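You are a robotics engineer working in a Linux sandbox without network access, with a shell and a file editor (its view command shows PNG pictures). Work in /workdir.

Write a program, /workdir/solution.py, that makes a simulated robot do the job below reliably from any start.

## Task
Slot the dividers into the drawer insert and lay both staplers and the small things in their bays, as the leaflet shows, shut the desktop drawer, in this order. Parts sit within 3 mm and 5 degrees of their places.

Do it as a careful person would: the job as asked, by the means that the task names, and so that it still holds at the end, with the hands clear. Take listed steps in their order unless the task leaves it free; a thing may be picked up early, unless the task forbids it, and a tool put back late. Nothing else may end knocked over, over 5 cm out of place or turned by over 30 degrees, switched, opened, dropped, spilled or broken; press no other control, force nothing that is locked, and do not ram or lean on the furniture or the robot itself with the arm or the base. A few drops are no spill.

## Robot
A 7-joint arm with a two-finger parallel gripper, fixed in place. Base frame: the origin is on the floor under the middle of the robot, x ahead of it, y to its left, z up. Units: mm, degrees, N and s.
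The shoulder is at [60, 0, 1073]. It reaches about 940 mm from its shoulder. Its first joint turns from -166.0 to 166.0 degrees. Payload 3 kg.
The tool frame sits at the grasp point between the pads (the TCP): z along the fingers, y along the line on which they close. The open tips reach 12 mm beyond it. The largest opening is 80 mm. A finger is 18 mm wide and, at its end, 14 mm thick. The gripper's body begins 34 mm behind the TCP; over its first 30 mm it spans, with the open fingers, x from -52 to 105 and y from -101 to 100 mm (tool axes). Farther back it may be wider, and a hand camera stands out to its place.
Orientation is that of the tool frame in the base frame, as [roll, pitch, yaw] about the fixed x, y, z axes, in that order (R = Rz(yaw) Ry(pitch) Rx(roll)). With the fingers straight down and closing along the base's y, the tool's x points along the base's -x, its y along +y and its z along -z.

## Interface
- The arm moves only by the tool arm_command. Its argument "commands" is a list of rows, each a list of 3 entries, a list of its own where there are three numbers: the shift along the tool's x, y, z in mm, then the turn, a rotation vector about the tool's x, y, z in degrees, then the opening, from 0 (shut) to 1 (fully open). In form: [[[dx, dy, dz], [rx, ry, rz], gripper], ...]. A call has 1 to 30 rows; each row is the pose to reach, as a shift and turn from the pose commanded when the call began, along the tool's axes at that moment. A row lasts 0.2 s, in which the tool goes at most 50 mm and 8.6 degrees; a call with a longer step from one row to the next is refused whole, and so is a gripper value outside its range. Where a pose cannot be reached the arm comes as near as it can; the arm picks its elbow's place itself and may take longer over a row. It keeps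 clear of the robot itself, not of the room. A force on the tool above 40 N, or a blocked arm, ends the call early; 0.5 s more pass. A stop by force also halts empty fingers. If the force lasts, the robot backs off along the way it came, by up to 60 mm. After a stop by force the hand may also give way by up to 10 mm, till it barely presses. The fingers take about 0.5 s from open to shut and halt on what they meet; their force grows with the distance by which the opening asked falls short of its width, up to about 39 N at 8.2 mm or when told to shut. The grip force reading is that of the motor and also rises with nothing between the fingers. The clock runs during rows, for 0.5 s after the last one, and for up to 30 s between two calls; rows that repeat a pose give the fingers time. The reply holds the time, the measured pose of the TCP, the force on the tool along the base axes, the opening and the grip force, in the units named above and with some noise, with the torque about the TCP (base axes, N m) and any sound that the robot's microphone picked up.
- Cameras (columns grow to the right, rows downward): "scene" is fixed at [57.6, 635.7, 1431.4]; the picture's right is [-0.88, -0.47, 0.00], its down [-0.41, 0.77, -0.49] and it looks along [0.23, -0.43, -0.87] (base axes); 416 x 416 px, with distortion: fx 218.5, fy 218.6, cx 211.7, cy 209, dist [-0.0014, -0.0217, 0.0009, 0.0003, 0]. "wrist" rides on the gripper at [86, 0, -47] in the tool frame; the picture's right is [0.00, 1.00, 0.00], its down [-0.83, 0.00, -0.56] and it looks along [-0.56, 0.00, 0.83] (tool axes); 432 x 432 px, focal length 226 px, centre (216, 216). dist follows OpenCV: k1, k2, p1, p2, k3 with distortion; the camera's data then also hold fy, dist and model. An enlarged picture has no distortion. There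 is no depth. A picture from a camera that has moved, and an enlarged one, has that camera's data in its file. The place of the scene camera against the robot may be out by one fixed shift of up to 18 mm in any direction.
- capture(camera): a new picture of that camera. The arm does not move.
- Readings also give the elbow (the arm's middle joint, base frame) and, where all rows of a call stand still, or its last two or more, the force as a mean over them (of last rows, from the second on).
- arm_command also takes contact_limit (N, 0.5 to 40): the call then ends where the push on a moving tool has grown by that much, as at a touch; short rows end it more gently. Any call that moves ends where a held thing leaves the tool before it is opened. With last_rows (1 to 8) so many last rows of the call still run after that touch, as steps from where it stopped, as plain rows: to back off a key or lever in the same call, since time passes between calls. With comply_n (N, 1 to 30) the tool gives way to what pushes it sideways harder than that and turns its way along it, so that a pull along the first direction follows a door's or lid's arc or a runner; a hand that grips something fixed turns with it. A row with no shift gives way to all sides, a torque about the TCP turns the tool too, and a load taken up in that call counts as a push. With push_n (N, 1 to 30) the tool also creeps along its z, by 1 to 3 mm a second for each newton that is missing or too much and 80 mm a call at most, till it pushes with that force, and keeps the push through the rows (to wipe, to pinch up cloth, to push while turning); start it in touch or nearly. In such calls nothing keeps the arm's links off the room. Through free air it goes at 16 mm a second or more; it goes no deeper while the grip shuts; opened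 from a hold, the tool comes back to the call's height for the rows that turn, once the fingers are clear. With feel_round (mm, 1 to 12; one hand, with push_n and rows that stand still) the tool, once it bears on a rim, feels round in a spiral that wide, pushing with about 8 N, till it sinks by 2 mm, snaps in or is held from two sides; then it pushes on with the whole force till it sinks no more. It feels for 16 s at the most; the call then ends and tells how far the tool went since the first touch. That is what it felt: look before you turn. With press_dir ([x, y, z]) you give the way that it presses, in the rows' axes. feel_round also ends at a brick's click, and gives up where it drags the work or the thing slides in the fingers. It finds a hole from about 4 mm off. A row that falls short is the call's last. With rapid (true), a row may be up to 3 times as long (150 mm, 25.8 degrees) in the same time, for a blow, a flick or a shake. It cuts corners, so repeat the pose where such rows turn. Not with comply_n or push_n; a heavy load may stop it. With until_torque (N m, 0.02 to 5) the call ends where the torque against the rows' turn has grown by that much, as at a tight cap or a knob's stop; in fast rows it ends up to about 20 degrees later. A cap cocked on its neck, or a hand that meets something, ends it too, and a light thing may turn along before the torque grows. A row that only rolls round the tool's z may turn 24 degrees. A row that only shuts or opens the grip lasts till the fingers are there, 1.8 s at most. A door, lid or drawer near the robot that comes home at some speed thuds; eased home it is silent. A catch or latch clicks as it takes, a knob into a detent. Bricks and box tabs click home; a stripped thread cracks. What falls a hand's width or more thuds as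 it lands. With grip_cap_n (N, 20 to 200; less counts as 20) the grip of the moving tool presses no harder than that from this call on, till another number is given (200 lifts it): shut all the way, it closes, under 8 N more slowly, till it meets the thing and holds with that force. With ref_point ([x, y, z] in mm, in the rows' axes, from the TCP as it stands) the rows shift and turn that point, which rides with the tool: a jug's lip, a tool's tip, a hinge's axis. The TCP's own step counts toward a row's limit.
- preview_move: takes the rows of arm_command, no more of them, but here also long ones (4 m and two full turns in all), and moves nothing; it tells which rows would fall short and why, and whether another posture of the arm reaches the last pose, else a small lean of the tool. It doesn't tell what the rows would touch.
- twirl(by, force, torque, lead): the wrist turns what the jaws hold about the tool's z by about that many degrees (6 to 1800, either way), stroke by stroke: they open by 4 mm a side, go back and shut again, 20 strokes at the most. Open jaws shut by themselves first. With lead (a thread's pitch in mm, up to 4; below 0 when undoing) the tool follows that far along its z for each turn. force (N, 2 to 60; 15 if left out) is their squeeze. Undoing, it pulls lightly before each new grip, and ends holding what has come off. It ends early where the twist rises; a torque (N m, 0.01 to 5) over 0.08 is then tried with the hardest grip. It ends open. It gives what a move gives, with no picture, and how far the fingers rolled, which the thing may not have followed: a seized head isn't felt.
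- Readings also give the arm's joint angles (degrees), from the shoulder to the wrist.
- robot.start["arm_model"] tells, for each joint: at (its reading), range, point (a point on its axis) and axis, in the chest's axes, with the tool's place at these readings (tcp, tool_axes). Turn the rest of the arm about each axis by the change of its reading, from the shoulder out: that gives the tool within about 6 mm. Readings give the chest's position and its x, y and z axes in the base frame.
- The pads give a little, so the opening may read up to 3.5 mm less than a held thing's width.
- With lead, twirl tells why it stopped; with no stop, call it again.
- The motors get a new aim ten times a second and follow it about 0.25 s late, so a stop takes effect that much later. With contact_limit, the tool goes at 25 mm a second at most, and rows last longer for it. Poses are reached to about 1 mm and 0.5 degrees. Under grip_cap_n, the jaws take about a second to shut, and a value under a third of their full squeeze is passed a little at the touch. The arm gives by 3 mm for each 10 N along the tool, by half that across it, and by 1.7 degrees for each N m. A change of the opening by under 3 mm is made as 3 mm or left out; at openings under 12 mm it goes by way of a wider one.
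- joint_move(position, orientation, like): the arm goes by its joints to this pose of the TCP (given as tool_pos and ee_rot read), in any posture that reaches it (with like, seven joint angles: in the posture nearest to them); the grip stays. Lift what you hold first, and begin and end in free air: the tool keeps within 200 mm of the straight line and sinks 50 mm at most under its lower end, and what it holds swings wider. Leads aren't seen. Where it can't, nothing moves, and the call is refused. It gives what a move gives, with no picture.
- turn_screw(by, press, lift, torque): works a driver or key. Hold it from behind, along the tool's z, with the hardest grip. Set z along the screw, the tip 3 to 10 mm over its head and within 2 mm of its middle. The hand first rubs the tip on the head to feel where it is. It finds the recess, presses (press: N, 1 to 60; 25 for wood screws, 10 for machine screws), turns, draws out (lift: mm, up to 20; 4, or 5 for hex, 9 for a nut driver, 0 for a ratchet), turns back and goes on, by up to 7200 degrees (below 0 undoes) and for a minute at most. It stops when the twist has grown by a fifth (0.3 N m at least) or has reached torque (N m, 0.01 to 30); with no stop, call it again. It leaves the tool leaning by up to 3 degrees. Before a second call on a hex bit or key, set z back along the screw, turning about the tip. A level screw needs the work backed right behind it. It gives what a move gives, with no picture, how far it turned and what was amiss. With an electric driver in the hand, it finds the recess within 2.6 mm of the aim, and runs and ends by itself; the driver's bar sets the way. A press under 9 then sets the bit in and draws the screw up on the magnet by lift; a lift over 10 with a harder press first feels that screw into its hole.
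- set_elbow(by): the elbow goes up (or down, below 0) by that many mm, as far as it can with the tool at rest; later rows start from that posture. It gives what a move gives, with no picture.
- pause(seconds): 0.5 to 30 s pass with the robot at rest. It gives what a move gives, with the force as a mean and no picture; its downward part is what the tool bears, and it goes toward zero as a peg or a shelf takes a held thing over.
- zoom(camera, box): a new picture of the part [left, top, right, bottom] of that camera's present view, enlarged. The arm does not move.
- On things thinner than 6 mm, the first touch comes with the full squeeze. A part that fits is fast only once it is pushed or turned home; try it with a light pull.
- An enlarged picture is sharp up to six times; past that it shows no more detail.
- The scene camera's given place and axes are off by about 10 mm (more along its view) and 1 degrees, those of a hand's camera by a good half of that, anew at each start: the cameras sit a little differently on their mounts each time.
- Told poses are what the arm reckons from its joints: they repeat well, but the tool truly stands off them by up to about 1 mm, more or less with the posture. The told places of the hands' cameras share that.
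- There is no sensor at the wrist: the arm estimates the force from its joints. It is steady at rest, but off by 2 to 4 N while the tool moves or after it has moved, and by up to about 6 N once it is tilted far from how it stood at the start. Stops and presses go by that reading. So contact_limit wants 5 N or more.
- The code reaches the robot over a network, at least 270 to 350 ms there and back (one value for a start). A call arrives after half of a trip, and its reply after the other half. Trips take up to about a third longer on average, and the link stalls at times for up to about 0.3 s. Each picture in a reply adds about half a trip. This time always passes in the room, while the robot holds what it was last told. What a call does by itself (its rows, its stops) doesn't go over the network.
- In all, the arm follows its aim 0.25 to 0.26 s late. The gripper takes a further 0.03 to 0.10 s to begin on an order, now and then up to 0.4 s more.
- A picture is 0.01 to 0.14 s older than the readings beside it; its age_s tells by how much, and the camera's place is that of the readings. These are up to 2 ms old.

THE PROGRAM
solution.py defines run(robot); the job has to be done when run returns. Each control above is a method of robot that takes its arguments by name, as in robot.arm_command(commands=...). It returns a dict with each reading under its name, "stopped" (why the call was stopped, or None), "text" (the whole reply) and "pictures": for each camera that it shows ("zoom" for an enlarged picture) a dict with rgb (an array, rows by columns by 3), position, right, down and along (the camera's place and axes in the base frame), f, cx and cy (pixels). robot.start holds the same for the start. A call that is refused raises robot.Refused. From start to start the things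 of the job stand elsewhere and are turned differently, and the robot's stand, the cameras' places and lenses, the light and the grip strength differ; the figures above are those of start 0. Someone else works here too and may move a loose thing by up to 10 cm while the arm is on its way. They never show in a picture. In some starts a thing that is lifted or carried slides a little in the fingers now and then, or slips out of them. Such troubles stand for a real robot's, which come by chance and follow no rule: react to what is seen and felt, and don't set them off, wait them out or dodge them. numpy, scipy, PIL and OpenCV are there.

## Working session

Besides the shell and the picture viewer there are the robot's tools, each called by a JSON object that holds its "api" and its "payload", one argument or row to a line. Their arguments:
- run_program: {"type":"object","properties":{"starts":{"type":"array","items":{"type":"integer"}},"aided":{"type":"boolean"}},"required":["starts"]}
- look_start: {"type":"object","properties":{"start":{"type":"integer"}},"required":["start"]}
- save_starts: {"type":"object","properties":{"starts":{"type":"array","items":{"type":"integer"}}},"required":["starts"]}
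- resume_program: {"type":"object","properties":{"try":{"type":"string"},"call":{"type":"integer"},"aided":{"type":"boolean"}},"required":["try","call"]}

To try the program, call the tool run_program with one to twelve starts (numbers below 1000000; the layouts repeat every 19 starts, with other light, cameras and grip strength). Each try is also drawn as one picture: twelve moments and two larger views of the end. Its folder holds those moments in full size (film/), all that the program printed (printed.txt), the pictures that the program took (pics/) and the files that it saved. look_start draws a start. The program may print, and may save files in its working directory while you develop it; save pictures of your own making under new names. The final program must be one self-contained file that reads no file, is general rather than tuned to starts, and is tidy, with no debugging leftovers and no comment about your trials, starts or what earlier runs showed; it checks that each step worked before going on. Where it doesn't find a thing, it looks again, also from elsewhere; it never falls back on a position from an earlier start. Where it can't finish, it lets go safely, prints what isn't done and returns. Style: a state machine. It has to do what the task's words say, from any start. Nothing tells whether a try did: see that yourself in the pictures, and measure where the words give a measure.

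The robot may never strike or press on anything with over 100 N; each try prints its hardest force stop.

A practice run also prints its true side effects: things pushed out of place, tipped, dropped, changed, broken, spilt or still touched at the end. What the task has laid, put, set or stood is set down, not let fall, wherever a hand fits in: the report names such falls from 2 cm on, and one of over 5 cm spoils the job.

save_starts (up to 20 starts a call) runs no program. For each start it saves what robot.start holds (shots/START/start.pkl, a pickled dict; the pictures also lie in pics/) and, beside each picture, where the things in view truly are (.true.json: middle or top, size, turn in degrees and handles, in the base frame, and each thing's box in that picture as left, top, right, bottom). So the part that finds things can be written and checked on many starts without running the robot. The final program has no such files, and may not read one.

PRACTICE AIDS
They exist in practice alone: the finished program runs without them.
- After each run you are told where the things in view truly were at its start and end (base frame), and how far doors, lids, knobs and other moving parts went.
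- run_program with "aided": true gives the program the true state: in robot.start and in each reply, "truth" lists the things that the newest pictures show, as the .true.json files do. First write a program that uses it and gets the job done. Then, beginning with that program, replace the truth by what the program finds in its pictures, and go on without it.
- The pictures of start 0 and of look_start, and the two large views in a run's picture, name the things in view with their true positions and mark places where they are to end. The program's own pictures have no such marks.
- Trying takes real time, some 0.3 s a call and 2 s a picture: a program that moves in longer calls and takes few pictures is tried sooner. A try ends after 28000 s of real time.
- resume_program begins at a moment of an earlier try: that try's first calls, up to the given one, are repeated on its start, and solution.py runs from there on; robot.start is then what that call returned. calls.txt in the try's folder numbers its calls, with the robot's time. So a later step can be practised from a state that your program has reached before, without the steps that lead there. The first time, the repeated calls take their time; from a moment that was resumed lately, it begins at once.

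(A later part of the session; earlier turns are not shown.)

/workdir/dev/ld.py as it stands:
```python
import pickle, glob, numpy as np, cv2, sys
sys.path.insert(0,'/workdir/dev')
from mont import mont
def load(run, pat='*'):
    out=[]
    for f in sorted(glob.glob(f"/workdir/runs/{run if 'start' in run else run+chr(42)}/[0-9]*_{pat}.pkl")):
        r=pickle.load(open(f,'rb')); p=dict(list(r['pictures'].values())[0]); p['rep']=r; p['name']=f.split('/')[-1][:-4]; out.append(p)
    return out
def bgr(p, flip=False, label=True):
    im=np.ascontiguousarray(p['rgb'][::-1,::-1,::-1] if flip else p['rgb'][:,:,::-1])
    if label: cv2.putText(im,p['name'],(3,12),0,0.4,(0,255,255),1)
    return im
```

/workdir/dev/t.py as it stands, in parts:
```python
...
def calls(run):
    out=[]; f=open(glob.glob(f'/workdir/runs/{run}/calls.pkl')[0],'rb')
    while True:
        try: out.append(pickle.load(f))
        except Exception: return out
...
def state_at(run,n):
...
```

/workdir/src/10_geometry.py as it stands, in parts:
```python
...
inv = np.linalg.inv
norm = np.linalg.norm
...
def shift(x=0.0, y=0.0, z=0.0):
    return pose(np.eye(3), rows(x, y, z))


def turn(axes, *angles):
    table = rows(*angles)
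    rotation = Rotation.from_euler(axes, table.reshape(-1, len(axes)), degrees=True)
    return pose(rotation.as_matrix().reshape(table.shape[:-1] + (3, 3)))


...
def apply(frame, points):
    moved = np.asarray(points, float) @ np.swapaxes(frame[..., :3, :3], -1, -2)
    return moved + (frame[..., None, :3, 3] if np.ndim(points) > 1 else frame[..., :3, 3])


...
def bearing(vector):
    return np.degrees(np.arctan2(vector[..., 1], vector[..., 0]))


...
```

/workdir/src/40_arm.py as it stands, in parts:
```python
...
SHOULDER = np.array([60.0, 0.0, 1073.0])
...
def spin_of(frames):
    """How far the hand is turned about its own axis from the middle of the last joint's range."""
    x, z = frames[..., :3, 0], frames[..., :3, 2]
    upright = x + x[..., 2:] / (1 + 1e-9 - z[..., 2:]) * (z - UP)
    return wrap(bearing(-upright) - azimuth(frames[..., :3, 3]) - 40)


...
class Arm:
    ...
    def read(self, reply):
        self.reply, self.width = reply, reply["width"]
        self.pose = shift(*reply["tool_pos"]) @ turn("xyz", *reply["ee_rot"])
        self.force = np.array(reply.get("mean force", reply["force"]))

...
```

```bash
cd /workdir && cat src/60_job.py; cat dev/job.py dev/mk.sh dev/lg.sh dev/ed.py
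```

```text
# ---------------------------------------------------------------------------------------
# The job, as a state machine: each state is a method that returns the next state.
# ---------------------------------------------------------------------------------------

MOST_ROUNDS, MOST_SETBACKS = 10, 25


class State(Enum):
    SURVEY = auto()
    CHOOSE = auto()
    FIND = auto()
    PLAN = auto()
    TAKE = auto()
    SQUARE = auto()
    SLOT = auto()
    LAY = auto()
    NUDGE = auto()
    CHECK = auto()
    RECOVER = auto()
    REVIEW = auto()
    SHUT = auto()
    LEAVE = auto()
    DONE = auto()


class Job:
    def __init__(self, robot):
        self.robot, self.arm, self.desk = robot, Arm(robot), Desk()
        self.eyes = Eyes(self.arm, self.desk)
        self.part = self.action = None
        self.setbacks = self.misses = 0
        self.closing = self.closed = False

    def run(self):
        state = State.SURVEY
        while state is not State.DONE:
            state = self.step(state)
        left = [f"the {part.name} is not in its place" for part in self.desk.parts if not part.placed]
        left += [] if self.closed else ["the drawer is not shut"]
        print("Not done: " + "; ".join(left) + "." if left else "All parts are in place and the drawer is shut.")

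    def step(self, state):
        try:
            return getattr(self, state.name.lower())()
        except (Setback, self.robot.Refused) as trouble:
            print(f"{state.name} ({self.part.name if self.part else 'drawer'}): {trouble}")
            self.setbacks += 1
            if state is State.LEAVE:
                return State.DONE
            return State.RECOVER if self.setbacks < MOST_SETBACKS else State.LEAVE

    @property
    def load(self):
        return (self.action.hold @ self.part.box)[None]

    def survey(self):
        self.eyes.survey()
        return State.CHOOSE

    def choose(self):
        """Take the parts by the leaflet's steps; within a step, put off one that gives trouble."""
        waiting = [part for part in self.desk.parts if not part.placed]
        self.part = min(waiting, key=lambda part: (part.step, part.rounds), default=None)
        if self.part is None:
            return State.REVIEW
        if self.part.kind != "divider":
            for part in waiting[::-1]:
                if part.pose is None and part is not self.part:
                    self.eyes.find(part)
        return State.FIND

    def find(self):
        if not self.eyes.find(self.part):
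            print(f"The {self.part.name} is nowhere in sight.")
            self.part.rounds += MOST_ROUNDS // 2
            return State.CHOOSE if self.part.rounds < MOST_ROUNDS else State.LEAVE
        self.part.placed = self.desk.fits(self.part)
        return State.CHOOSE if self.part.placed else State.PLAN

    def plan(self):
        part = self.part
        part.rounds += 1
        if part.rounds > MOST_ROUNDS:
            return State.LEAVE
        tall = part.kind in ("stapler", "remover")
        planners = [plan_fitting, plan_drag] if tall or part.rounds % 3 == 1 else [plan_drag, plan_fitting]
        for planner in planners + [plan_parking, plan_push]:
            self.action = planner(part, self.desk)
            if self.action:
                return State.TAKE if isinstance(self.action, Carry) else State.NUDGE
        print(f"There is no room to take the {part.name} as it lies.")
        return State.CHOOSE

    def take(self):
        arm, part, carry = self.arm, self.part, self.action
        arm.opening = carry.opening
        arm.approach(carry.grip @ shift(z=-carry.depth - 12))
        if carry.depth < 5:
            self.feel_down(carry.grip, 3.5)
        else:
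            arm.creep(carry.grip, 4)
        arm.set_fingers(0)
        if not 0.85 * carry.width - 1.5 < arm.width < carry.width + 2.5:
            raise Setback(f"the fingers closed to {arm.width:.1f} mm instead of {carry.width:.0f} mm")
        if part.kind != "divider" and not self.eyes.still_there(part):
            raise Setback("it no longer lies where it was seen")
        missed = (inv(arm.pose) @ carry.grip)[:3, 3]
        carry.hold = shift(missed[0], 0, missed[2]) @ carry.hold
        arm.held_width, self.misses = arm.width, 0
        self.desk.racked.pop(part, None)
        arm.move(shift(z=25) @ arm.aim, 8)
        return State.SQUARE if part.kind == "divider" and carry.final else State.LAY

    def feel_down(self, goal, beyond):
        """Go a little past goal; where the fingertips meet the surface, stay just clear of it."""
        arm = self.arm
        if arm.move(goal @ shift(z=beyond), 2, settle=2, touch=6):
            if (inv(arm.pose) @ goal)[2, 3] > 2.5:
                raise Setback("something was in the way")
            arm.move(shift(z=1) @ arm.aim, 2, settle=2, bearing_on=True)

    def square(self):
        """Stand the held divider on the unit's top: that levels it and tells how deep it hangs."""
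        arm, carry = self.arm, self.action
        x, side = combinations((0, 40, -40), (90, -90))
        stands = self.desk.unit @ shift(x, 112, UNIT_TOP + 18) @ turn("z", side)
        tools = stands @ inv(carry.hold)
        effort = abs(spin_of(tools) - spin_of(arm.aim)) + abs(spin_of(tools) - spin_of(carry.release)) + abs(x)
        tool = tools[np.where(within_reach(tools), effort, np.inf).argmin()]
        arm.travel(shift(z=36) @ tool, self.load)
        if not arm.move(shift(z=-12) @ tool, 2.5, settle=2, touch=12):
            raise Setback("the divider did not meet the unit's top")
        carry.hold = inv(tool) @ shift(z=tool[2, 3] - arm.pose[2, 3]) @ tool @ carry.hold
        return State.SLOT

    def slot(self):
        """Start the divider in one slot, lean it on that end, then bring the other end down."""
        arm, part, carry = self.arm, self.part, self.action
        crosses = part.size[1] < 2 * INNER_Y - 10
        tilt, started = (1.0, 33.5) if crosses else (3.0, 28.5)
        aside = (0.0, 0.7, -0.7)[self.misses % 3]
        self.misses += 1

        def at(along, height, angle):
            bottom = shift(aside, along, height - 18) @ turn("x", angle)
            return carry.target @ bottom @ shift(z=18) @ inv(carry.hold)

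        self.sight_end(at(0, CRUISE - FLOOR, 0))
        arm.travel(at(2.5 if crosses else -4.5, started + 14, tilt), self.load)
        arm.move(at(2.5, started + 10, tilt), 10, settle=1)
        arm.creep(at(2.5, started, tilt), 3)
        arm.move(at(-1.5, started, tilt), 2, bearing_on=True)
        arm.creep(at(-1.5, started - 7, tilt), 2, 12)
        arm.creep(at(0, started - 10, 0), 2, 12)
        arm.move(at(0, carry.drop - (0 if carry.drop else 1.5), 0), 3, settle=2, touch=10)
        if arm.pose[2, 3] - carry.release[2, 3] > 4:
            raise Setback("the divider did not go down its slots")
        return self.let_go(12.0)

    def sight_end(self, tool):
        """Correct the hold by where the divider's near end shows against the insert's dark floor."""
        arm, part, carry = self.arm, self.part, self.action
        camera = apply(inv(carry.hold), CAMERA[:3, 3])
        corner = np.array([0, np.sign(camera[1]) * part.size[1] / 2, 18])
        eye, end = apply(tool @ carry.hold, [camera, corner])
        behind = eye + (end - eye) * (RIM - 10 - eye[2]) / (end[2] - eye[2])
        arm.travel(shift(*apply(self.desk.insert, (34, -45, RIM - 10)) - behind) @ tool, self.load)
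        slid = fit_held_end(arm.view(apply(arm.pose @ carry.hold, corner), 16), arm.pose @ carry.hold, corner)
        if slid is None:
            raise Setback("the divider's end does not show where it should")
        carry.hold = carry.hold @ shift(y=slid)

    def lay(self):
        arm, carry = self.arm, self.action
        rise = max(RIM + 28 - lowest(self.part, carry.release @ carry.hold), 25)
        arm.travel(shift(z=rise) @ carry.release, self.load)
        arm.move(shift(z=0 if carry.drop else -1.5) @ carry.release, 3, settle=2, touch=7)
        if arm.pose[2, 3] - carry.release[2, 3] > 18:
            raise Setback("it met something on the way down")
        return self.let_go(arm.width + (3.2 if carry.final else 10.0))

    def let_go(self, opening):
        arm = self.arm
        arm.set_fingers(opening)
        if arm.reply["grasp_force"] > 3:
            arm.set_fingers(arm.width + 3.2)
        self.part.pose = self.action.target
        arm.move(arm.aim @ shift(z=-30), 6, bearing_on=True)
        return State.CHECK

    def nudge(self):
        arm, stroke = self.arm, self.action
        arm.opening = stroke.opening
        arm.approach(shift(z=10) @ stroke.start)
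        if not stroke.on_top:
            arm.creep(shift(z=3) @ stroke.start)
            self.feel_down(stroke.start, 0.0)
        elif arm.move(shift(z=-22) @ stroke.start, 2, settle=2, touch=12 if self.part.kind == "divider" else 6):
            arm.move(shift(z=-1) @ arm.aim, 2, bearing_on=True)
        else:
            raise Setback("the fingertips did not meet it")
        arm.move(stroke.change @ arm.aim, 3, 3, settle=2, touch=12)
        self.part.pose = stroke.change @ self.part.pose
        arm.move(shift(z=30) @ arm.aim, 6, bearing_on=True)
        return State.CHECK

    def check(self):
        self.eyes.track_insert()
        return State.FIND

    def recover(self):
        """Free the hand after a setback, then look at what has become of things."""
        arm, part = self.arm, self.part
        if arm.held_width and part.kind == "divider" and 0 < self.misses < 3:
            arm.move(shift(z=30) @ arm.aim, 6, bearing_on=True)
            return State.SQUARE
        self.free_hand()
        if self.desk.insert is None:
            return State.SURVEY
        return State.CHECK if part else State.SHUT if self.closing else State.CHOOSE

    def free_hand(self):
        """Set down on the drawer unit what is held, and draw the fingers back."""
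        arm = self.arm
        if arm.held_width:
            arm.move(shift(z=30) @ arm.aim, 6, bearing_on=True)
            tool = self.desk.unit @ shift(0, 140) @ down(180)
            tool = shift(z=UNIT_TOP - bottoms(tool @ self.load).min()) @ tool
            arm.travel(shift(z=36) @ tool, self.load)
            arm.move(shift(z=-30) @ tool, 2.5, touch=8)
        if arm.held_width or arm.lost:
            frame = arm.pose @ self.action.hold
            over_unit = gaps(shift(*frame[:2, 3], RIM) @ block(1, 1, 1), self.desk.unit @ UNIT_BOXES) < 0
            self.part.pose = shift(z=(UNIT_TOP if over_unit else FLOOR) + 8 - frame[2, 3]) @ frame
        if arm.opening == 0 and arm.width > 1:
            arm.set_fingers(arm.width + 8)
        arm.lost = False
        arm.move(arm.aim @ shift(z=-30), 6, bearing_on=True)

    def review(self):
        """Look over the whole insert once more before the drawer is shut on it."""
        desk = self.desk
        self.eyes.track_insert()
        views = self.eyes.circle_round(apply(desk.insert, (0, 0, RIM)), 160)
        for part in desk.parts:
            part.pose = self.eyes.confirm(part, views)
            if part.pose is None or not desk.fits(part):
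                part.pose = desk.target(part)
                part.placed = self.eyes.find(part) and desk.fits(part)
        return State.SHUT if all(part.placed for part in desk.parts) else State.CHOOSE

    def shut(self):
        """Push the drawer's front with the shut fingers, and ease it home."""
        arm = self.arm
        self.closing, arm.opening = True, 0.0

        def at(y):
            return self.desk.unit @ shift(0, y, 830) @ down(90)

        def reached():
            return apply(inv(self.desk.unit), arm.pose[:3, 3])[1]

        home = 96 - 16 - 9.5
        arm.approach(at(-142))
        if not arm.move(at(home + 8), 4, touch=6):
            raise Setback("the fingers did not meet the drawer's front")
        if reached() < home - 14:
            arm.move(at(home - 12), 5, touch=28)
        arm.move(at(home + 10), 0.8, settle=2, touch=18)
        if reached() < home - 3:
            raise Setback(f"the drawer stopped {home - reached():.0f} mm short")
        self.closed = True
        arm.move(at(home - 15), 5, bearing_on=True)
        return State.LEAVE

    def leave(self):
        self.free_hand()
        self.arm.move(shift(z=max(1000 - self.arm.aim[2, 3], 0)) @ self.arm.aim)
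        return State.DONE


def run(robot):
    Job(robot).run()
def _fmt(job, T):
    E = inv(job.desk.drawer) @ T
    return f"{E[:3,3]} yaw {wrap(bearing(E[:3,1])-90):.1f} tilt {angle_between(UP,E[:3,2]):.1f}"
def _true(job, name):
    for rep in job.robot.pics[::-1][:3]:
        if 'truth' not in rep: return ''
        key = name.replace('first ','').replace('second ','')
        c = [t for t in truth(rep).values() if t['name'] == key]
        if c:
            part = [p for p in job.desk.parts if p.name == name]
            t = min(c, key=lambda t: norm(t['centre']-part[0].pose[:3,3])) if part and part[0].pose is not None else c[0]
            return f"| TRUE {apply(inv(job.desk.drawer), t['centre'])} yaw {wrap(t['yaw']-bearing(job.desk.drawer[:3,0])):.1f} tilt {t.get('tilt')} {t.get('foot_top_z')}"
    return '| not in view'
def _wrapfn(name, show):
    f = globals()[name]
    def g(*a, **k):
        t = _time.process_time(); r = f(*a, **k); s = show(r, *a)
        if s: print(f'      {name} {s} ({_time.process_time()-t:.1f}s)')
        return r
    globals()[name] = g
class DevJob(Job):
    def step(self, state):
        print(f'[{self.robot.n} t{self.robot.clock:.0f} cpu{_time.process_time():.0f}] {state.name} {self.part.name if self.part else ""}')
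        self.hook(state)
        new = super().step(state)
        a = self.arm
        if self.desk.drawer is None: return new
        if state in (State.SURVEY, State.CHECK): print('   insert', _fmt(self, self.desk.insert), _true(self, 'drawer insert'))
        if state is State.SURVEY: print('   mount', a.lens.mount[:3,3], rotvec(a.lens.mount), 'gains', a.lens.gains*100, 'unit', _fmt(self, self.desk.unit))
        if state is State.FIND and self.part.pose is not None: print('   seen', _fmt(self, self.part.pose), _true(self, self.part.name), 'misfit', np.round(self.desk.misfit(self.part),1))
        if state is State.REVIEW: print('   misfits', [np.round(self.desk.misfit(p),1).tolist() for p in self.desk.parts])
        if state is State.PLAN and isinstance(self.action, Carry):
            c = self.action; print('   carry final', c.final, 'tcp in part', inv(c.hold)[:3,3], 'depth', c.depth, 'open %.1f' % c.opening, 'w', c.width, 'lean %.0f -> %.0f' % (lean(c.grip), lean(c.release)), 'spin %.0f -> %.0f' % (spin_of(c.grip), spin_of(c.release)), 'drop', c.drop)
        if state is State.PLAN and isinstance(self.action, Stroke):
            c = self.action; print('   stroke', c.on_top, _fmt(self, c.start), '->', _fmt(self, c.change @ c.start))
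        if state in (State.TAKE, State.SQUARE, State.SLOT): print('   hold', inv(self.action.hold)[:3,3], 'w', a.width, 'F', a.force)
        if state in (State.SURVEY, State.FIND, State.CHECK, State.RECOVER):
            d = self.desk
            _pk.dump(dict(n=self.robot.n, state=state.name, mount=a.lens.mount, gains=a.lens.gains, drawer=d.drawer, unit=d.unit, insert=d.insert, rack=d.rack, parts=[(p.pose, p.placed, p in d.racked, p.rounds) for p in d.parts]), self.log); self.log.flush()
        return new
    def let_go(self, opening):
        print('   let go at', (inv(self.desk.insert) @ self.arm.pose @ self.action.hold)[:3,3], 'F', self.arm.force, 'w', self.arm.width)
        return super().let_go(opening)
    def hook(self, state): pass
def run(robot):
    _wrapfn('fit_divider', lambda r, p, *a: f'{p.name} support {r.support:.2f} n {r.count}')
    _wrapfn('fit_thing', lambda r, m, f, *a: f'{m.part.name} support {r.support:.2f} share {m.share(r.pose):.2f} free tilt {angle_between(UP,f[:3,2]):.0f} level ratio {m(m.levelled(f)[None])[0]/m(f[None])[0]:.3f}')
    _wrapfn('fit_edges', lambda r, v, o, *a: f'insert support {r.support:.2f} n {r.count}' if 'insert' in o.__qualname__ else '')
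    _wrapfn('fit_held_end', lambda r, *a: f'{r}')
    for n in ('plan_fitting','plan_parking','plan_drag','plan_push'): _wrapfn(n, lambda r, *a: 'ok' if r else 'none')
    job = DevJob(Rec(robot)); job.log = open('desk.pkl', 'wb')
    try: job.run()
    except Exception:
        import traceback; traceback.print_exc(file=_sys.stdout); raise
#!/bin/sh
cd /workdir; cat src/[1-9]*.py dev/rec.py dev/job.py > solution.py; for n in "$@"; do cat dev/$n.py >> solution.py; done; python3 -m py_compile solution.py
#!/bin/sh
# short log
grep -vE "^      (fit_divider|fit_edges|plan_)|CHOOSE|^\[.*(PLAN|CHECK|FIND)" /workdir/runs/$1/log.txt | sed 's/ cpu[0-9]*//; s/  */ /g; s/ divider//; s/yaw /y/g; s/tilt /t/g' | cut -c1-170
def sub(p,*pairs):
    import glob; p=glob.glob('/workdir/src/'+p+'*')[0] if '/' not in p else p
    s=open(p).read()
    for a,b in pairs:
        if isinstance(a,tuple):
            assert s.count(a[0])==1,(p,a,s.count(a[0])); i=s.index(a[0]); j=s.index(a[1],i+1) if a[1] else len(s); s=s[:i]+b+s[j:]
        else:
            assert s.count(a)==1,(p,a,s.count(a)); s=s.replace(a,b)
    open(p,'w').write(s)
```

```bash
cd /workdir && cat dev/t.py dev/cl.py dev/rec.py; ls runs/019_start19; dev/lg.sh 019_start19 | head -90
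```

```text
import sys, glob, pickle, time; sys.path.insert(0,'/workdir/dev')
from ld import *
for _f in sorted(glob.glob('/workdir/src/[1-9]*.py')): exec(compile(open(_f).read(), _f, 'exec'))
np.set_printoptions(suppress=True, linewidth=200, precision=2)
RUNS=['010_start20']+[f'011_start{n}' for n in (0,2,4,6,7,8,14,15,16,18)]
def truth(rep):
    t = rep['truth']; t = t if isinstance(t, list) else t['things']
    T = {}
    for x in t:
        n = x['name']; T[n+'2' if n in T else n] = x
    return T
def tool_of(p):
    l=p['rep']['last']; return shift(*l['tool_pos'])@turn('xyz',*l['ee_rot'])
def V(p,lens):
    l=p['rep']['last']; hb=hand_boxes(l['width'])[:-1].copy()
    for i in range(3): hb[:,i,i]+=2
    v=View(p,lens,tool_of(p)@hb); v.p=p; v.tool=tool_of(p); return v
def xyy(T): return np.r_[T[:3,3], bearing(T[:3,0])]
def draw(v, sets, im=None, g=1.0):
    im=np.ascontiguousarray((255*(v.p['rgb'][:,:,::-1]/255)**g).astype(np.uint8)) if im is None else im
    for E,c in sets:
        for e in E:
            P=e[0]+np.linspace(0,1,12)[:,None]*(e[1]-e[0]); L=apply(inv(v.camera),P); q=v.pixels(L[L[:,2]>6])
            if len(q)>1: cv2.polylines(im,[np.round(np.clip(q,-9e3,9e3)*16).astype(np.int32)],False,c,1,cv2.LINE_AA,4)
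    return np.ascontiguousarray(im[::-1,::-1])
BE=np.array([(a,b) for a in CUBE for b in CUBE if abs(a-b).sum()==2 and (b-a).sum()>0])
def wires(boxes): return np.concatenate([apply(b,BE) for b in boxes])
try: CAL=pickle.load(open('/workdir/tmp/cal.pkl','rb'))
except Exception: CAL={}
def ortho(v,T,x0,x1,y0,y1,s=0.25,g=1.0,grid=10):
    xs=np.arange(x0,x1,s); ys=np.arange(y1,y0,-s)
    X=np.stack(list(np.meshgrid(xs,ys))+[np.zeros((len(ys),len(xs)))],-1)
    uv=v.project(apply(T,X.reshape(-1,3))).astype(np.float32).reshape(len(ys),len(xs),2)
    im=cv2.remap(np.ascontiguousarray(v.p['rgb'][:,:,::-1]),uv[...,0],uv[...,1],cv2.INTER_CUBIC)
    im=(255*(im/255)**g).astype(np.uint8)
    if grid:
        for x in np.arange(math.ceil(x0/grid)*grid,x1,grid):
            for y in np.arange(math.ceil(y0/grid)*grid,y1,grid):
                cv2.circle(im,(int(round((x-x0)/s)),int(round((y1-y)/s))),1,(0,0,255) if x==0 or y==0 else (0,255,0),-1)
    return im
def lens_of(r):
    k=[x for x in RUNS if x.split('_')[1]==r.split('_')[1]][0]
    m,T=CAL[k]; lens=Lens(m.copy()); v=V(load(k,'survey')[0],lens)
    P=apply(T,DRAWER_PATTERN[1][1]); P=P[v.shows(P)]
    w=np.array([np.median(sample(v.rgb[...,i],v.project(P))) for i in range(3)]); lens.gains=w.mean()/w
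    return lens,T
NAMES=dict(red='red stapler',blue='blue stapler',orange='orange tape roll',green='green staple remover',yellow='yellow staple refill')
def tpose(t): return shift(*t['centre'][:2],sum(t['foot_top_z'])/2)@turn('z',t['yaw'])
def calls(run):
    out=[]; f=open(glob.glob(f'/workdir/runs/{run}/calls.pkl')[0],'rb')
    while True:
        try: out.append(pickle.load(f))
        except Exception: return out
def pic(C,n):
    rep=dict(C[n][2]); p=dict(list(rep['pictures'].values())[-1]); p['rgb']=cv2.imdecode(p['rgb'],1)
    rep['last']=[c[2] for c in C[:n+1] if 'tool_pos' in c[2]][-1]; p['rep']=rep; p['name']=str(n); return p
def desk_of(r):
    lens,T=lens_of(r); v=V(load(r,'survey')[0],lens); P=apply(T,DRAWER_PATTERN[1][1]); P=P[v.shows(P)]
    lens.gains=220/np.array([np.median(sample(v.rgb[...,i],v.project(P))) for i in range(3)])
    d=Desk(); d.drawer=d.unit=d.insert=T; return lens,d
def fmt(d,T):
    if T is None: return 'None'
    E=inv(d.drawer)@T; return f"{E[:3,3].round(1)} yaw {wrap(bearing(E[:3,1])-90):.1f} tilt {angle_between(UP,E[:3,2]):.1f}"
def tfmt(d,t): return f"| TRUE {apply(inv(d.drawer), t['centre']).round(1)} yaw {wrap(t['yaw']-bearing(d.drawer[:3,0])):.1f} tilt {t.get('tilt')}"
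def cfmt(c):
    if c is None: return 'None'
    return f"tcp {inv(c.hold)[:3,3].round(1)} depth {c.depth} open {c.opening:.1f} w {c.width} lean {lean(c.grip):.0f}->{lean(c.release):.0f} spin {spin_of(c.grip):.0f}->{spin_of(c.release):.0f} drop {c.drop}"
def state_at(run,n):
    f=open(f'/workdir/runs/{run}/desk.pkl','rb'); S=None
    while True:
        try: s=pickle.load(f)
        except Exception: break
        if s['n']<=n or S is None: S=s
    d=Desk(); d.drawer,d.unit,d.insert,d.rack=S['drawer'],S['unit'],S['insert'],S['rack']
    for p,(T,pl,rk,ro) in zip(d.parts,S['parts']):
        p.pose,p.placed,p.rounds=T,pl,ro
        if not rk: d.racked.pop(p,None)
    return Lens(S['mount'],S['gains']),d
exec(open('/workdir/dev/t.py').read())
r=sys.argv[1]; C=calls(r); np.set_printoptions(precision=1)
for rng in sys.argv[2:]:
  a,b=map(int,rng.split('-')); lens,d=state_at(r,a); print()
  for n in range(a,min(b+1,len(C))):
    name,kw,rep=C[n]
    if name!='arm_command': print(n,name); continue
    E=inv(d.insert)@shift(*rep['tool_pos'])@turn('xyz',*rep['ee_rot'])
    print(n,f"t{rep['clock']:.1f}",len(kw['commands']),'rows',np.round(kw['commands'][-1][0],1),'cl',kw.get('contact_limit'),'p',E[:3,3],'h %.1f'%bearing(-E[:3,0]),'lean',lean_of(E)[:2],'F',d.insert[:3,:3].T@rep['force'],'w',rep['width'],(rep['stopped'] or '')[:45])

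# ---- dev harness ----
import pickle as _pk, sys as _sys, time as _time
np.set_printoptions(suppress=True, linewidth=200, precision=1)
def truth(rep):
    t = rep['truth']; t = t if isinstance(t, list) else t['things']
    T = {}
    for x in t:
        n = x['name']; T[n+'2' if n in T else n] = x
    return T
class Rec:
    def __init__(s, robot):
        s.r = robot; s.start = robot.start; s.Refused = robot.Refused; s.n = 0; s.pics = []; s.clock = 0
        s.f = open('calls.pkl', 'wb'); s.dump('start', {}, robot.start)
        _sys.stdout = open('log.txt', 'w', buffering=1)
    def dump(s, name, kw, rep):
        rep = dict(rep)
        rep['pictures'] = {k: dict(p, rgb=cv2.imencode('.png', p['rgb'], [cv2.IMWRITE_PNG_COMPRESSION, 1])[1]) for k, p in rep.get('pictures', {}).items()}
        _pk.dump((name, kw, rep), s.f); s.f.flush()
    def __getattr__(s, name):
        def call(**kw):
            rep = getattr(s.r, name)(**kw); s.n += 1; s.dump(name, kw, rep); s.last = rep; s.pics = (s.pics + [rep]*bool(rep.get('pictures')))[-4:]; s.clock = rep.get('clock', s.clock)
            if name == 'arm_command':
                for l in rep['text'].split('\n'):
                    if l.split(':')[0] not in ('clock','tool_pos','ee_rot','force','mean force','wrist_torque','width','grasp_force','joint angles','elbow','chest position','chest axes','stops so far',"joints allow a turn about the tool's z of") and 'as much as was asked' not in l: print('  >>', s.n, l[:100])
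            return rep
        return call

calls.pkl
calls.txt
desk.pkl
film
film.png
log.txt
pics
printed.txt
solution.py
[0 t0] SURVEY 
 insert [0. 0. 0.] y0.0 t0.0 | TRUE [ 0.8 0.3 776. ] y0.2 t0 [759.0, 793.0]
 mount [ 2.5 5.5 -9.4] [ 0.8 0.4 -0.3] gains [103.4 97.1 94.1] unit [-0.3 -0.8 0. ] y0.0 t0.0
 seen [-325.1 -34.9 765.9] y-14.1 t0.2 | TRUE [-324.3 -34.7 766. ] y-13.8 t0 [748.0, 784.0] misfit [256. 14.1]
 carry final True tcp in part [ 0. -4.2 10.1] depth 20.0 open 20.0 w 4.0 lean 10 -> 10 spin 87 -> -59 drop 0
[26 t46] TAKE first plain
 hold [ 0. -4.1 9.9] w 4.0 F [ 0.2 -0.3 -1.4]
[32 t60] SQUARE first plain
 hold [ 0. -4.1 9.7] w 4.0 F [ 0.4 0.1 -1.1]
[35 t71] SLOT first plain
 fit_held_end 0.10000000000003162 (0.0s)
 let go at [-72.1 0.7 780.9] F [-0.5 -0.4 2.6] w 4.0
 hold [ 0. -4.2 9.7] w 12.0 F [-0.4 -0.6 -1.2]
 insert [-0.4 -0.8 0. ] y-0.4 t0.0 | TRUE [ 0.1 -0.4 776. ] y0.2 t0 [759.0, 793.0]
 seen [-72. 0.1 780.8] y-0.4 t0.1 | TRUE [-71.3 0.1 781. ] y-179.8 t0 [763.0, 799.0] misfit [0.6 0.1]
 seen [-255. -52.3 766.2] y-14.1 t0.2 | TRUE [-255. -51.5 766. ] y-13.8 t0 [748.0, 784.0] misfit [258.2 13.7]
 carry final True tcp in part [-0. -3.2 10.3] depth 20.0 open 20.0 w 4.0 lean 15 -> 15 spin -90 -> -53 drop 0
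[66 t124] TAKE second plain
 hold [-0. -3.4 9.7] w 4.0 F [-1.1 -2.3 -0.5]
[72 t137] SQUARE second plain
 hold [-0. -3.4 10.1] w 4.0 F [-1.3 0.4 0.1]
[75 t148] SLOT second plain
 fit_held_end 0.9000000000000288 (0.0s)
 let go at [ -1.5 0.6 781. ] F [ 0.3 -0.8 2. ] w 4.0
 hold [-0. -4.3 10.1] w 12.0 F [-0.1 1. -1.8]
 insert [-0.3 -1.6 0. ] y-0.3 t0.0 | TRUE [ 0.8 -1.1 776. ] y0.2 t0 [759.0, 793.0]
 seen [ -2.2 -1.1 780.9] y-0.5 t0.1 | TRUE [ -1.3 -0.4 781. ] y0.2 t0 [763.0, 799.0] misfit [0.5 0.2]
 seen [-220.4 -61. 766.1] y-14.1 t0.1 | TRUE [-219.6 -59.8 766. ] y-13.8 t0 [748.0, 784.0] misfit [296.5 13.8]
 carry final True tcp in part [ 0. -41.2 10.3] depth 20.0 open 20.0 w 4.0 lean 15 -> 15 spin 95 -> -47 drop 0
[106 t201] TAKE notched
 hold [ 0. -41.2 9.9] w 4.0 F [-0.2 -0.3 -1.6]
[113 t220] SQUARE notched
 hold [ 0. -41.2 10. ] w 4.0 F [-0.4 0.9 1.4]
[116 t230] SLOT notched
 fit_held_end -6.399999999999945 (0.0s)
SLOT (notched): the divider did not go down its slots
 hold [ 0. -34.8 10. ] w 4.0 F [ 0.4 1. -2.2]
[128 t250] RECOVER notched
[129 t252] SQUARE notched
 hold [ 0. -34.8 9.8] w 4.0 F [ 0. 1.1 -1.2]
[132 t263] SLOT notched
 fit_held_end 0.10000000000003162 (0.0s)
SLOT (notched): the divider did not go down its slots
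 hold [ 0. -34.9 9.8] w 3.8 F [-3. -2.9 2.4]
[144 t284] RECOVER notched
[145 t286] SQUARE notched
 hold [ -0. -34.9 9.2] w 4.0 F [ 1.4 -0.4 0. ]
[148 t297] SLOT notched
 fit_held_end -0.7999999999999652 (0.0s)
SLOT (notched): the divider did not go down its slots
 hold [ -0. -34.1 9.2] w 4.0 F [ 0.2 -1.7 0.2]
[160 t318] RECOVER notched
 insert [-1.8 -1.7 0. ] y-0.2 t0.0 | TRUE [ -0.6 -1.1 776. ] y0.2 t0 [759.0, 793.0]
 seen [-40.7 139.1 860.7] y89.9 t0.7 | TRUE [-40.7 138.8 862. ] y-89.8 t0 [844.0, 880.0] misfit [195.2 89.9]
 carry final True tcp in part [-0. -4.2 10.1] depth 20.0 open 20.0 w 4.0 lean 9 -> 10 spin 37 -> -47 drop 0
[176 t353] TAKE notched
 hold [-0. -3.9 10.3] w 4.0 F [ 0. -0.3 -1.1]
[180 t362] SQUARE notched
 hold [-0. -3.9 8.7] w 4.0 F [-0.2 0. -1. ]
[183 t370] SLOT notched
 fit_held_end -0.29999999999996696 (0.0s)
 let go at [ 70.3 0.5 781.2] F [-1.1 -2. 1.7] w 4.0
 hold [-0. -3.6 8.7] w 12.0 F [-1.2 -1.1 -0.6]
 insert [-1.7 -1.6 0. ] y-0.2 t0.0 | TRUE [ -0.6 -1.1 776. ] y0.2 t0 [759.0, 793.0]
 seen [ 68.4 -1.7 781.2] y-0.4 t0.1 | TRUE [ 69.4 -1.5 781. ] y-179.8 t0 [763.0, 799.0] misfit [0.3 0.2]
 seen [-289.7 -41.8 765.9] y-14.2 t0.1 | TRUE [-289. -41.7 766. ] y-13.8 t0 [748.0, 784.0] misfit [362. 76.1]
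 carry final True tcp in part [-0. -0. 20.] depth 10.0 open 20.0 w 4.0 lean 0 -> 0 spin -91 -> -136 drop 12
[214 t424] TAKE short
 hold [ 0. 0.3 19.1] w 3.6 F [ 1.9 -0.9 -1.5]
[220 t439] SQUARE short
 hold [-0. 0.3 19.4] w 3.6 F [-0.1 -2. -0.1]
[223 t450] SLOT short
 fit_held_end -5.799999999999947 (0.0s)
SLOT (short): the divider did not go down its slots
 hold [-0. 6.1 19.4] w 3.6 F [ 0.3 -0.3 1.7]
[234 t466] RECOVER short
[235 t468] SQUARE short
 hold [-0. 6.1 19.1] w 3.6 F [ 1.7 -0.5 -0.1]
[238 t477] SLOT short
 fit_held_end -0.8999999999999648 (0.0s)
SLOT (short): the divider did not go down its slots
 hold [-0. 7. 19.1] w 3.6 F [-4. 0.6 10.5]
[249 t495] RECOVER short
[250 t497] SQUARE short
 hold [-0. 7. 18.6] w 3.6 F [ 1.2 -2.3 0. ]
[253 t506] SLOT short
 fit_held_end 0.6000000000000298 (0.0s)
SLOT (short): the divider did not go down its slots
 hold [-0. 6.4 18.6] w 3.6 F [-2.8 -1.5 0.9]
[264 t523] RECOVER short
```

```bash
cd /workdir && dev/lg.sh 019_start19 | tail -n +91 | grep -v "^ hold" | head -90
```

```text
 insert [-1.6 -2.2 0. ] y-0.1 t0.0 | TRUE [ -1.3 -1.8 776. ] y0.2 t0 [759.0, 793.0]
 seen [ 0.7 140. 861.6] y89.5 t0.1 | TRUE [ 1. 139.6 862. ] y89.2 t0 [844.0, 880.0] misfit [177.5 179.5]
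 carry final True tcp in part [-0. -0. 20.] depth 10.0 open 20.0 w 4.0 lean 0 -> 0 spin 39 -> -136 drop 12
[281 t560] TAKE short
[285 t570] SQUARE short
[287 t577] SLOT short
 fit_held_end -4.799999999999951 (0.0s)
SLOT (short): the divider did not go down its slots
[299 t598] RECOVER short
[300 t601] SQUARE short
[303 t610] SLOT short
 fit_held_end -1.2999999999999634 (0.0s)
SLOT (short): the divider did not go down its slots
[314 t627] RECOVER short
[315 t629] SQUARE short
[318 t638] SLOT short
 fit_held_end 0.10000000000003162 (0.0s)
SLOT (short): the divider did not go down its slots
[329 t654] RECOVER short
 insert [-1.5 -2.3 0. ] y-0.0 t0.0 | TRUE [ -1.3 -1.8 776. ] y0.2 t0 [759.0, 793.0]
 seen [ -0.4 139.9 861.4] y89.9 t0.1 | TRUE [ -0.4 139.6 862. ] y90.2 t0 [844.0, 880.0] misfit [177.9 180. ]
 carry final True tcp in part [-0. -0. 20.] depth 10.0 open 20.0 w 4.0 lean 0 -> 0 spin 40 -> -136 drop 12
[346 t691] TAKE short
[350 t701] SQUARE short
[352 t708] SLOT short
 fit_held_end -3.999999999999954 (0.0s)
SLOT (short): the divider did not go down its slots
[364 t729] RECOVER short
[365 t732] SQUARE short
[368 t740] SLOT short
 fit_held_end -1.7999999999999616 (0.0s)
SLOT (short): the divider did not go down its slots
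[379 t758] RECOVER short
[380 t760] SQUARE short
[383 t769] SLOT short
 fit_held_end 3.197442310920451e-14 (0.0s)
SLOT (short): the divider did not go down its slots
[394 t786] RECOVER short
 insert [-1.4 -1.9 0. ] y-0.1 t0.0 | TRUE [ -0.6 -1.1 776. ] y0.2 t0 [759.0, 793.0]
 >> 426 stopped in row 3: the force on the tool passed its limit at 62 N (the readings are from after the st
FIND (short): the arm stopped: stopped in row 3: the force on the tool passed its limit at 62 N (the readings are from after the stop); the commanded pose is now the meas
 seen [ 5.2 140. 852. ] y89.9 t0.9 | TRUE [ -0.3 119.8 846. ] y-89.8 t90 [844.0, 848.0] misfit [171.5 180. ]
[426 t853] RECOVER short
 insert [-1.3 -1.8 0. ] y-0.1 t0.0 | TRUE [ -0.6 -1.1 776. ] y0.2 t0 [759.0, 793.0]
 >> 442 stopped in row 12: the force on the tool passed its limit at 176 N (the readings are from after the 
FIND (short): the arm stopped: stopped in row 12: the force on the tool passed its limit at 176 N (the readings are from after the stop); the commanded pose is now the me
 seen [ 5.2 140. 852. ] y89.9 t0.9 | TRUE [ -0.3 119.8 846. ] y-89.8 t90 [844.0, 848.0] misfit [171.4 180. ]
[442 t885] RECOVER short
 insert [-1.3 -2. 0. ] y-0.1 t0.0 | TRUE [ -0.6 -1.1 776. ] y0.2 t0 [759.0, 793.0]
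 >> 457 stopped in row 12: the force on the tool passed its limit at 155 N (the readings are from after the 
FIND (short): the arm stopped: stopped in row 12: the force on the tool passed its limit at 155 N (the readings are from after the stop); the commanded pose is now the me
 seen [ 5.2 140. 852. ] y89.9 t0.9 | TRUE [ -0.3 119.8 846. ] y-89.8 t90 [844.0, 848.0] misfit [171.5 180. ]
[457 t916] RECOVER short
 insert [-1.4 -2.1 0. ] y-0.0 t0.0 | TRUE [ -0.6 -1.1 776. ] y0.2 t0 [759.0, 793.0]
 >> 472 stopped in row 12: the force on the tool passed its limit at 121 N (the readings are from after the 
FIND (short): the arm stopped: stopped in row 12: the force on the tool passed its limit at 121 N (the readings are from after the stop); the commanded pose is now the me
 seen [ 5.2 140. 852. ] y89.9 t0.9 | TRUE [ -0.3 119.8 846. ] y-89.8 t90 [844.0, 848.0] misfit [171.6 179.9]
[472 t948] RECOVER short
 insert [-1.4 -2.1 0. ] y-0.0 t0.0 | TRUE [ -0.6 -1.1 776. ] y0.2 t0 [759.0, 793.0]
 >> 487 stopped in row 13: the force on the tool passed its limit at 166 N (the readings are from after the 
FIND (short): the arm stopped: stopped in row 13: the force on the tool passed its limit at 166 N (the readings are from after the stop); the commanded pose is now the me
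 seen [ 5.2 140. 852. ] y89.9 t0.9 | TRUE [ -0.3 119.8 846. ] y-89.8 t90 [844.0, 848.0] misfit [171.6 179.9]
[487 t979] RECOVER short
 insert [-1.4 -2. 0. ] y-0.1 t0.0 | TRUE [ -0.6 -1.1 776. ] y0.2 t0 [759.0, 793.0]
 >> 502 stopped in row 12: the force on the tool passed its limit at 154 N (the readings are from after the 
FIND (short): the arm stopped: stopped in row 12: the force on the tool passed its limit at 154 N (the readings are from after the stop); the commanded pose is now the me
 seen [ 5.2 140. 852. ] y89.9 t0.9 | TRUE [ -0.3 119.8 846. ] y-89.8 t90 [844.0, 848.0] misfit [171.6 180. ]
[502 t1011] RECOVER short
 insert [-1.4 -2.1 0. ] y-0.0 t0.0 | TRUE [ -0.6 -1.1 776. ] y0.2 t0 [759.0, 793.0]
 >> 517 stopped in row 12: the force on the tool passed its limit at 133 N (the readings are from after the 
FIND (short): the arm stopped: stopped in row 12: the force on the tool passed its limit at 133 N (the readings are from after the stop); the commanded pose is now the me
 seen [ 5.2 140. 852. ] y89.9 t0.9 | TRUE [ -0.3 119.8 846. ] y-89.8 t90 [844.0, 848.0] misfit [171.6 180. ]
[517 t1043] RECOVER short
 insert [-1.4 -2.1 0. ] y-0.0 t0.0 | TRUE [ -0.6 -1.1 776. ] y0.2 t0 [759.0, 793.0]
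 seen [152.3 -9.2 778.1] y-0.0 t6.5 | TRUE [ -0.3 119.8 846. ] y-89.8 t90 [844.0, 848.0] misfit [82.5 90.2]
 carry final True tcp in part [ -0. -14. 20.] depth 10.0 open 20.0 w 4.0 lean 6 -> 0 spin 141 -> 42 drop 12
[541 t1089] TAKE short
TAKE (short): the fingers closed to 7.6 mm instead of 4 mm
[546 t1110] RECOVER short
 insert [ 2.7 -2. 0. ] y0.1 t0.0 | TRUE [ 2.9 -1.8 776. ] y0.2 t0 [759.0, 793.0]
 seen [152.8 -11.1 778.3] y0.1 t6.5 | TRUE [ -0.3 119.8 846. ] y-89.8 t90 [844.0, 848.0] misfit [79.2 90.2]
 carry final True tcp in part [ 0. -14. 20.] depth 10.0 open 20.0 w 4.0 lean 6 -> 0 spin 142 -> 43 drop 12
[559 t1135] TAKE short
TAKE (short): the fingers closed to 7.6 mm instead of 4 mm
[564 t1156] RECOVER short
 insert [ 3. -1.9 0. ] y0.1 t0.0 | TRUE [ 2.9 -1.8 776. ] y0.2 t0 [759.0, 793.0]
 seen [152.8 -6. 778. ] y0.1 t6.5 | TRUE [ -0.3 119.8 846. ] y-89.8 t90 [844.0, 848.0] misfit [78.5 90.2]
 carry final True tcp in part [ -0. -14. 20.] depth 10.0 open 20.0 w 4.0 lean 6 -> 0 spin 142 -> 43 drop 12
[577 t1181] TAKE short
TAKE (short): the fingers closed to 7.6 mm instead of 4 mm
```

```bash
cd /workdir && cat > tmp/a.py <<'E'
exec(open('/workdir/dev/t.py').read())
C=calls('019_start19'); lens,d=state_at('019_start19',430)
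print('shoulder in drawer', apply(inv(d.drawer),SHOULDER), bearing(d.drawer[:3,0]))
for n in list(range(404,428))+list(range(436,444)):
    name,kw,rep=C[n]
    if name!='arm_command': print(n,name); continue
    T=shift(*rep['tool_pos'])@turn('xyz',*rep['ee_rot'])
    print(n,len(kw['commands']),'base',np.round(rep['tool_pos']),'r %.0f'%norm((T[:3,3]-SHOULDER)[:2]),'dr',(inv(d.drawer)@T)[:3,3].round(),'h %.0f'%bearing(-(inv(d.drawer)@T)[:3,0]),'spin %.0f'%spin_of(T),np.round(rep['joint angles']),np.round(rep['force']),(rep['stopped'] or '')[:70])
print(C[442][2]['text'])
E
python3 tmp/a.py
```

```text
shoulder in drawer [ 135.14 -603.77 1073.  ] -45.19849260542203
404 zoom
405 zoom
406 12 base [ 468.  621. 1005.] r 743 dr [ -18.  123. 1005.] h 35 spin -107 [51. 40.  8. 70. -6. 70. 70.] [-0. -1.  0.] 
407 zoom
408 12 base [ 480.  593. 1005.] r 726 dr [  10.  112. 1005.] h 100 spin -40 [ 41.  37.  19.  77. -12.  68.   6.] [ 2. -1.  0.] 
409 zoom
410 12 base [ 510.  591. 1005.] r 743 dr [  33.  133. 1005.] h 165 spin 27 [ 35.  43.  28.  69. -20.  73. -58.] [-0. -0. -1.] 
411 zoom
412 12 base [ 436.  531. 1135.] r 651 dr [  23.   38. 1135.] h 100 spin -40 [36. 18. 23. 87. -7. 76.  4.] [-0. -0. -1.] 
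413 capture
414 12 base [ 367.  419. 1014.] r 519 dr [  54.  -91. 1015.] h 31 spin -108 [ 35.  -1.  19. 129.   1.  52.  68.] [ 0. -1. -1.] 
415 zoom
416 12 base [ 376.  389. 1015.] r 502 dr [  82. -105. 1015.] h 96 spin -40 [ 34.  -4.  16. 132.   1.  52.  -1.] [ 0. -0. -1.] 
417 zoom
418 12 base [ 407.  386. 1015.] r 519 dr [ 106.  -85. 1015.] h 161 spin 28 [ 34.  -1.  14. 128.   0.  53. -68.] [-1. -1. -1.] 
419 zoom
420 16 base [ 147.  652. 1045.] r 658 dr [-267.  -83. 1045.] h 128 spin -40 [ 59.  23.  27.  94. -11.  66.   7.] [ 1. -2. -2.] 
421 capture
422 14 base [-118.  767.  925.] r 787 dr [-534. -190.  925.] h -145 spin 27 [ 86.  62.  35.  51. -32.  75. -56.] [ 1. -1. -1.] 
423 zoom
424 12 base [-142.  763.  924.] r 789 dr [-548. -209.  924.] h 152 spin -38 [ 91.  59.  27.  53. -24.  72.   7.] [ 5. -9. -0.] 
425 zoom
426 12 base [-142.  760.  923.] r 787 dr [-546. -211.  923.] h 150 spin -40 [ 90.  57.  27.  57. -24.  68.   9.] [ 2. -1. -1.] stopped in row 3: the force on the tool passed its limit at 62 N (the 
427 7 base [-141.  759.  952.] r 785 dr [-545. -212.  952.] h 149 spin -41 [ 90.  56.  27.  55. -23.  72.   9.] [ 1. -1. -1.] 
436 12 base [ 510.  591. 1005.] r 743 dr [  33.  132. 1005.] h 165 spin 27 [ 37.  42.  24.  69. -17.  72. -59.] [-1. -1.  0.] 
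437 zoom
438 12 base [ 437.  531. 1135.] r 651 dr [  24.   38. 1135.] h 100 spin -40 [39. 18. 19. 87. -6. 76.  4.] [-1. -0. -1.] 
439 capture
440 14 base [ 147.  653. 1045.] r 659 dr [-267.  -82. 1045.] h 127 spin -40 [ 56.  23.  31.  94. -13.  66.   8.] [ 0. -1. -1.] 
441 capture
442 15 base [-106.  738.  950.] r 757 dr [-506. -202.  950.] h 93 spin -95 [ 87.  48.  24.  68. -19.  68.  64.] [ 1. -6. -1.] stopped in row 12: the force on the tool passed its limit at 176 N (th
443 7 base [-106.  738.  980.] r 756 dr [-505. -202.  980.] h 93 spin -95 [ 87.  47.  24.  66. -18.  71.  63.] [ 1. -3. -1.] 
clock: 885.0
tool_pos: [-106.4, 738.0, 949.6]
ee_rot: [179.6, -0.1, -132.6]
force: [1.4, -6.2, -0.9]
wrist_torque: [0.65, 0.14, 0.14]
width: 79.8
grasp_force: 0.1
joint angles: [87.1, 48.0, 24.1, 67.9, -18.9, 67.6, 63.7]
elbow: [41.0, 286.9, 1229.0]
joints allow a turn about the tool's z of: [60.0, -280.0]
chest position: [-0.1, 0.1, 1073.1]
chest axes: [[1.0, 0.0001, -0.0001], [-0.0001, 1.0, 0.0001], [0.0001, -0.0001, 1.0]]
stops so far: 2, the hardest at 176 N
stopped in row 12: the force on the tool passed its limit at 176 N (the readings are from after the stop); the commanded pose is now the measured one
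```

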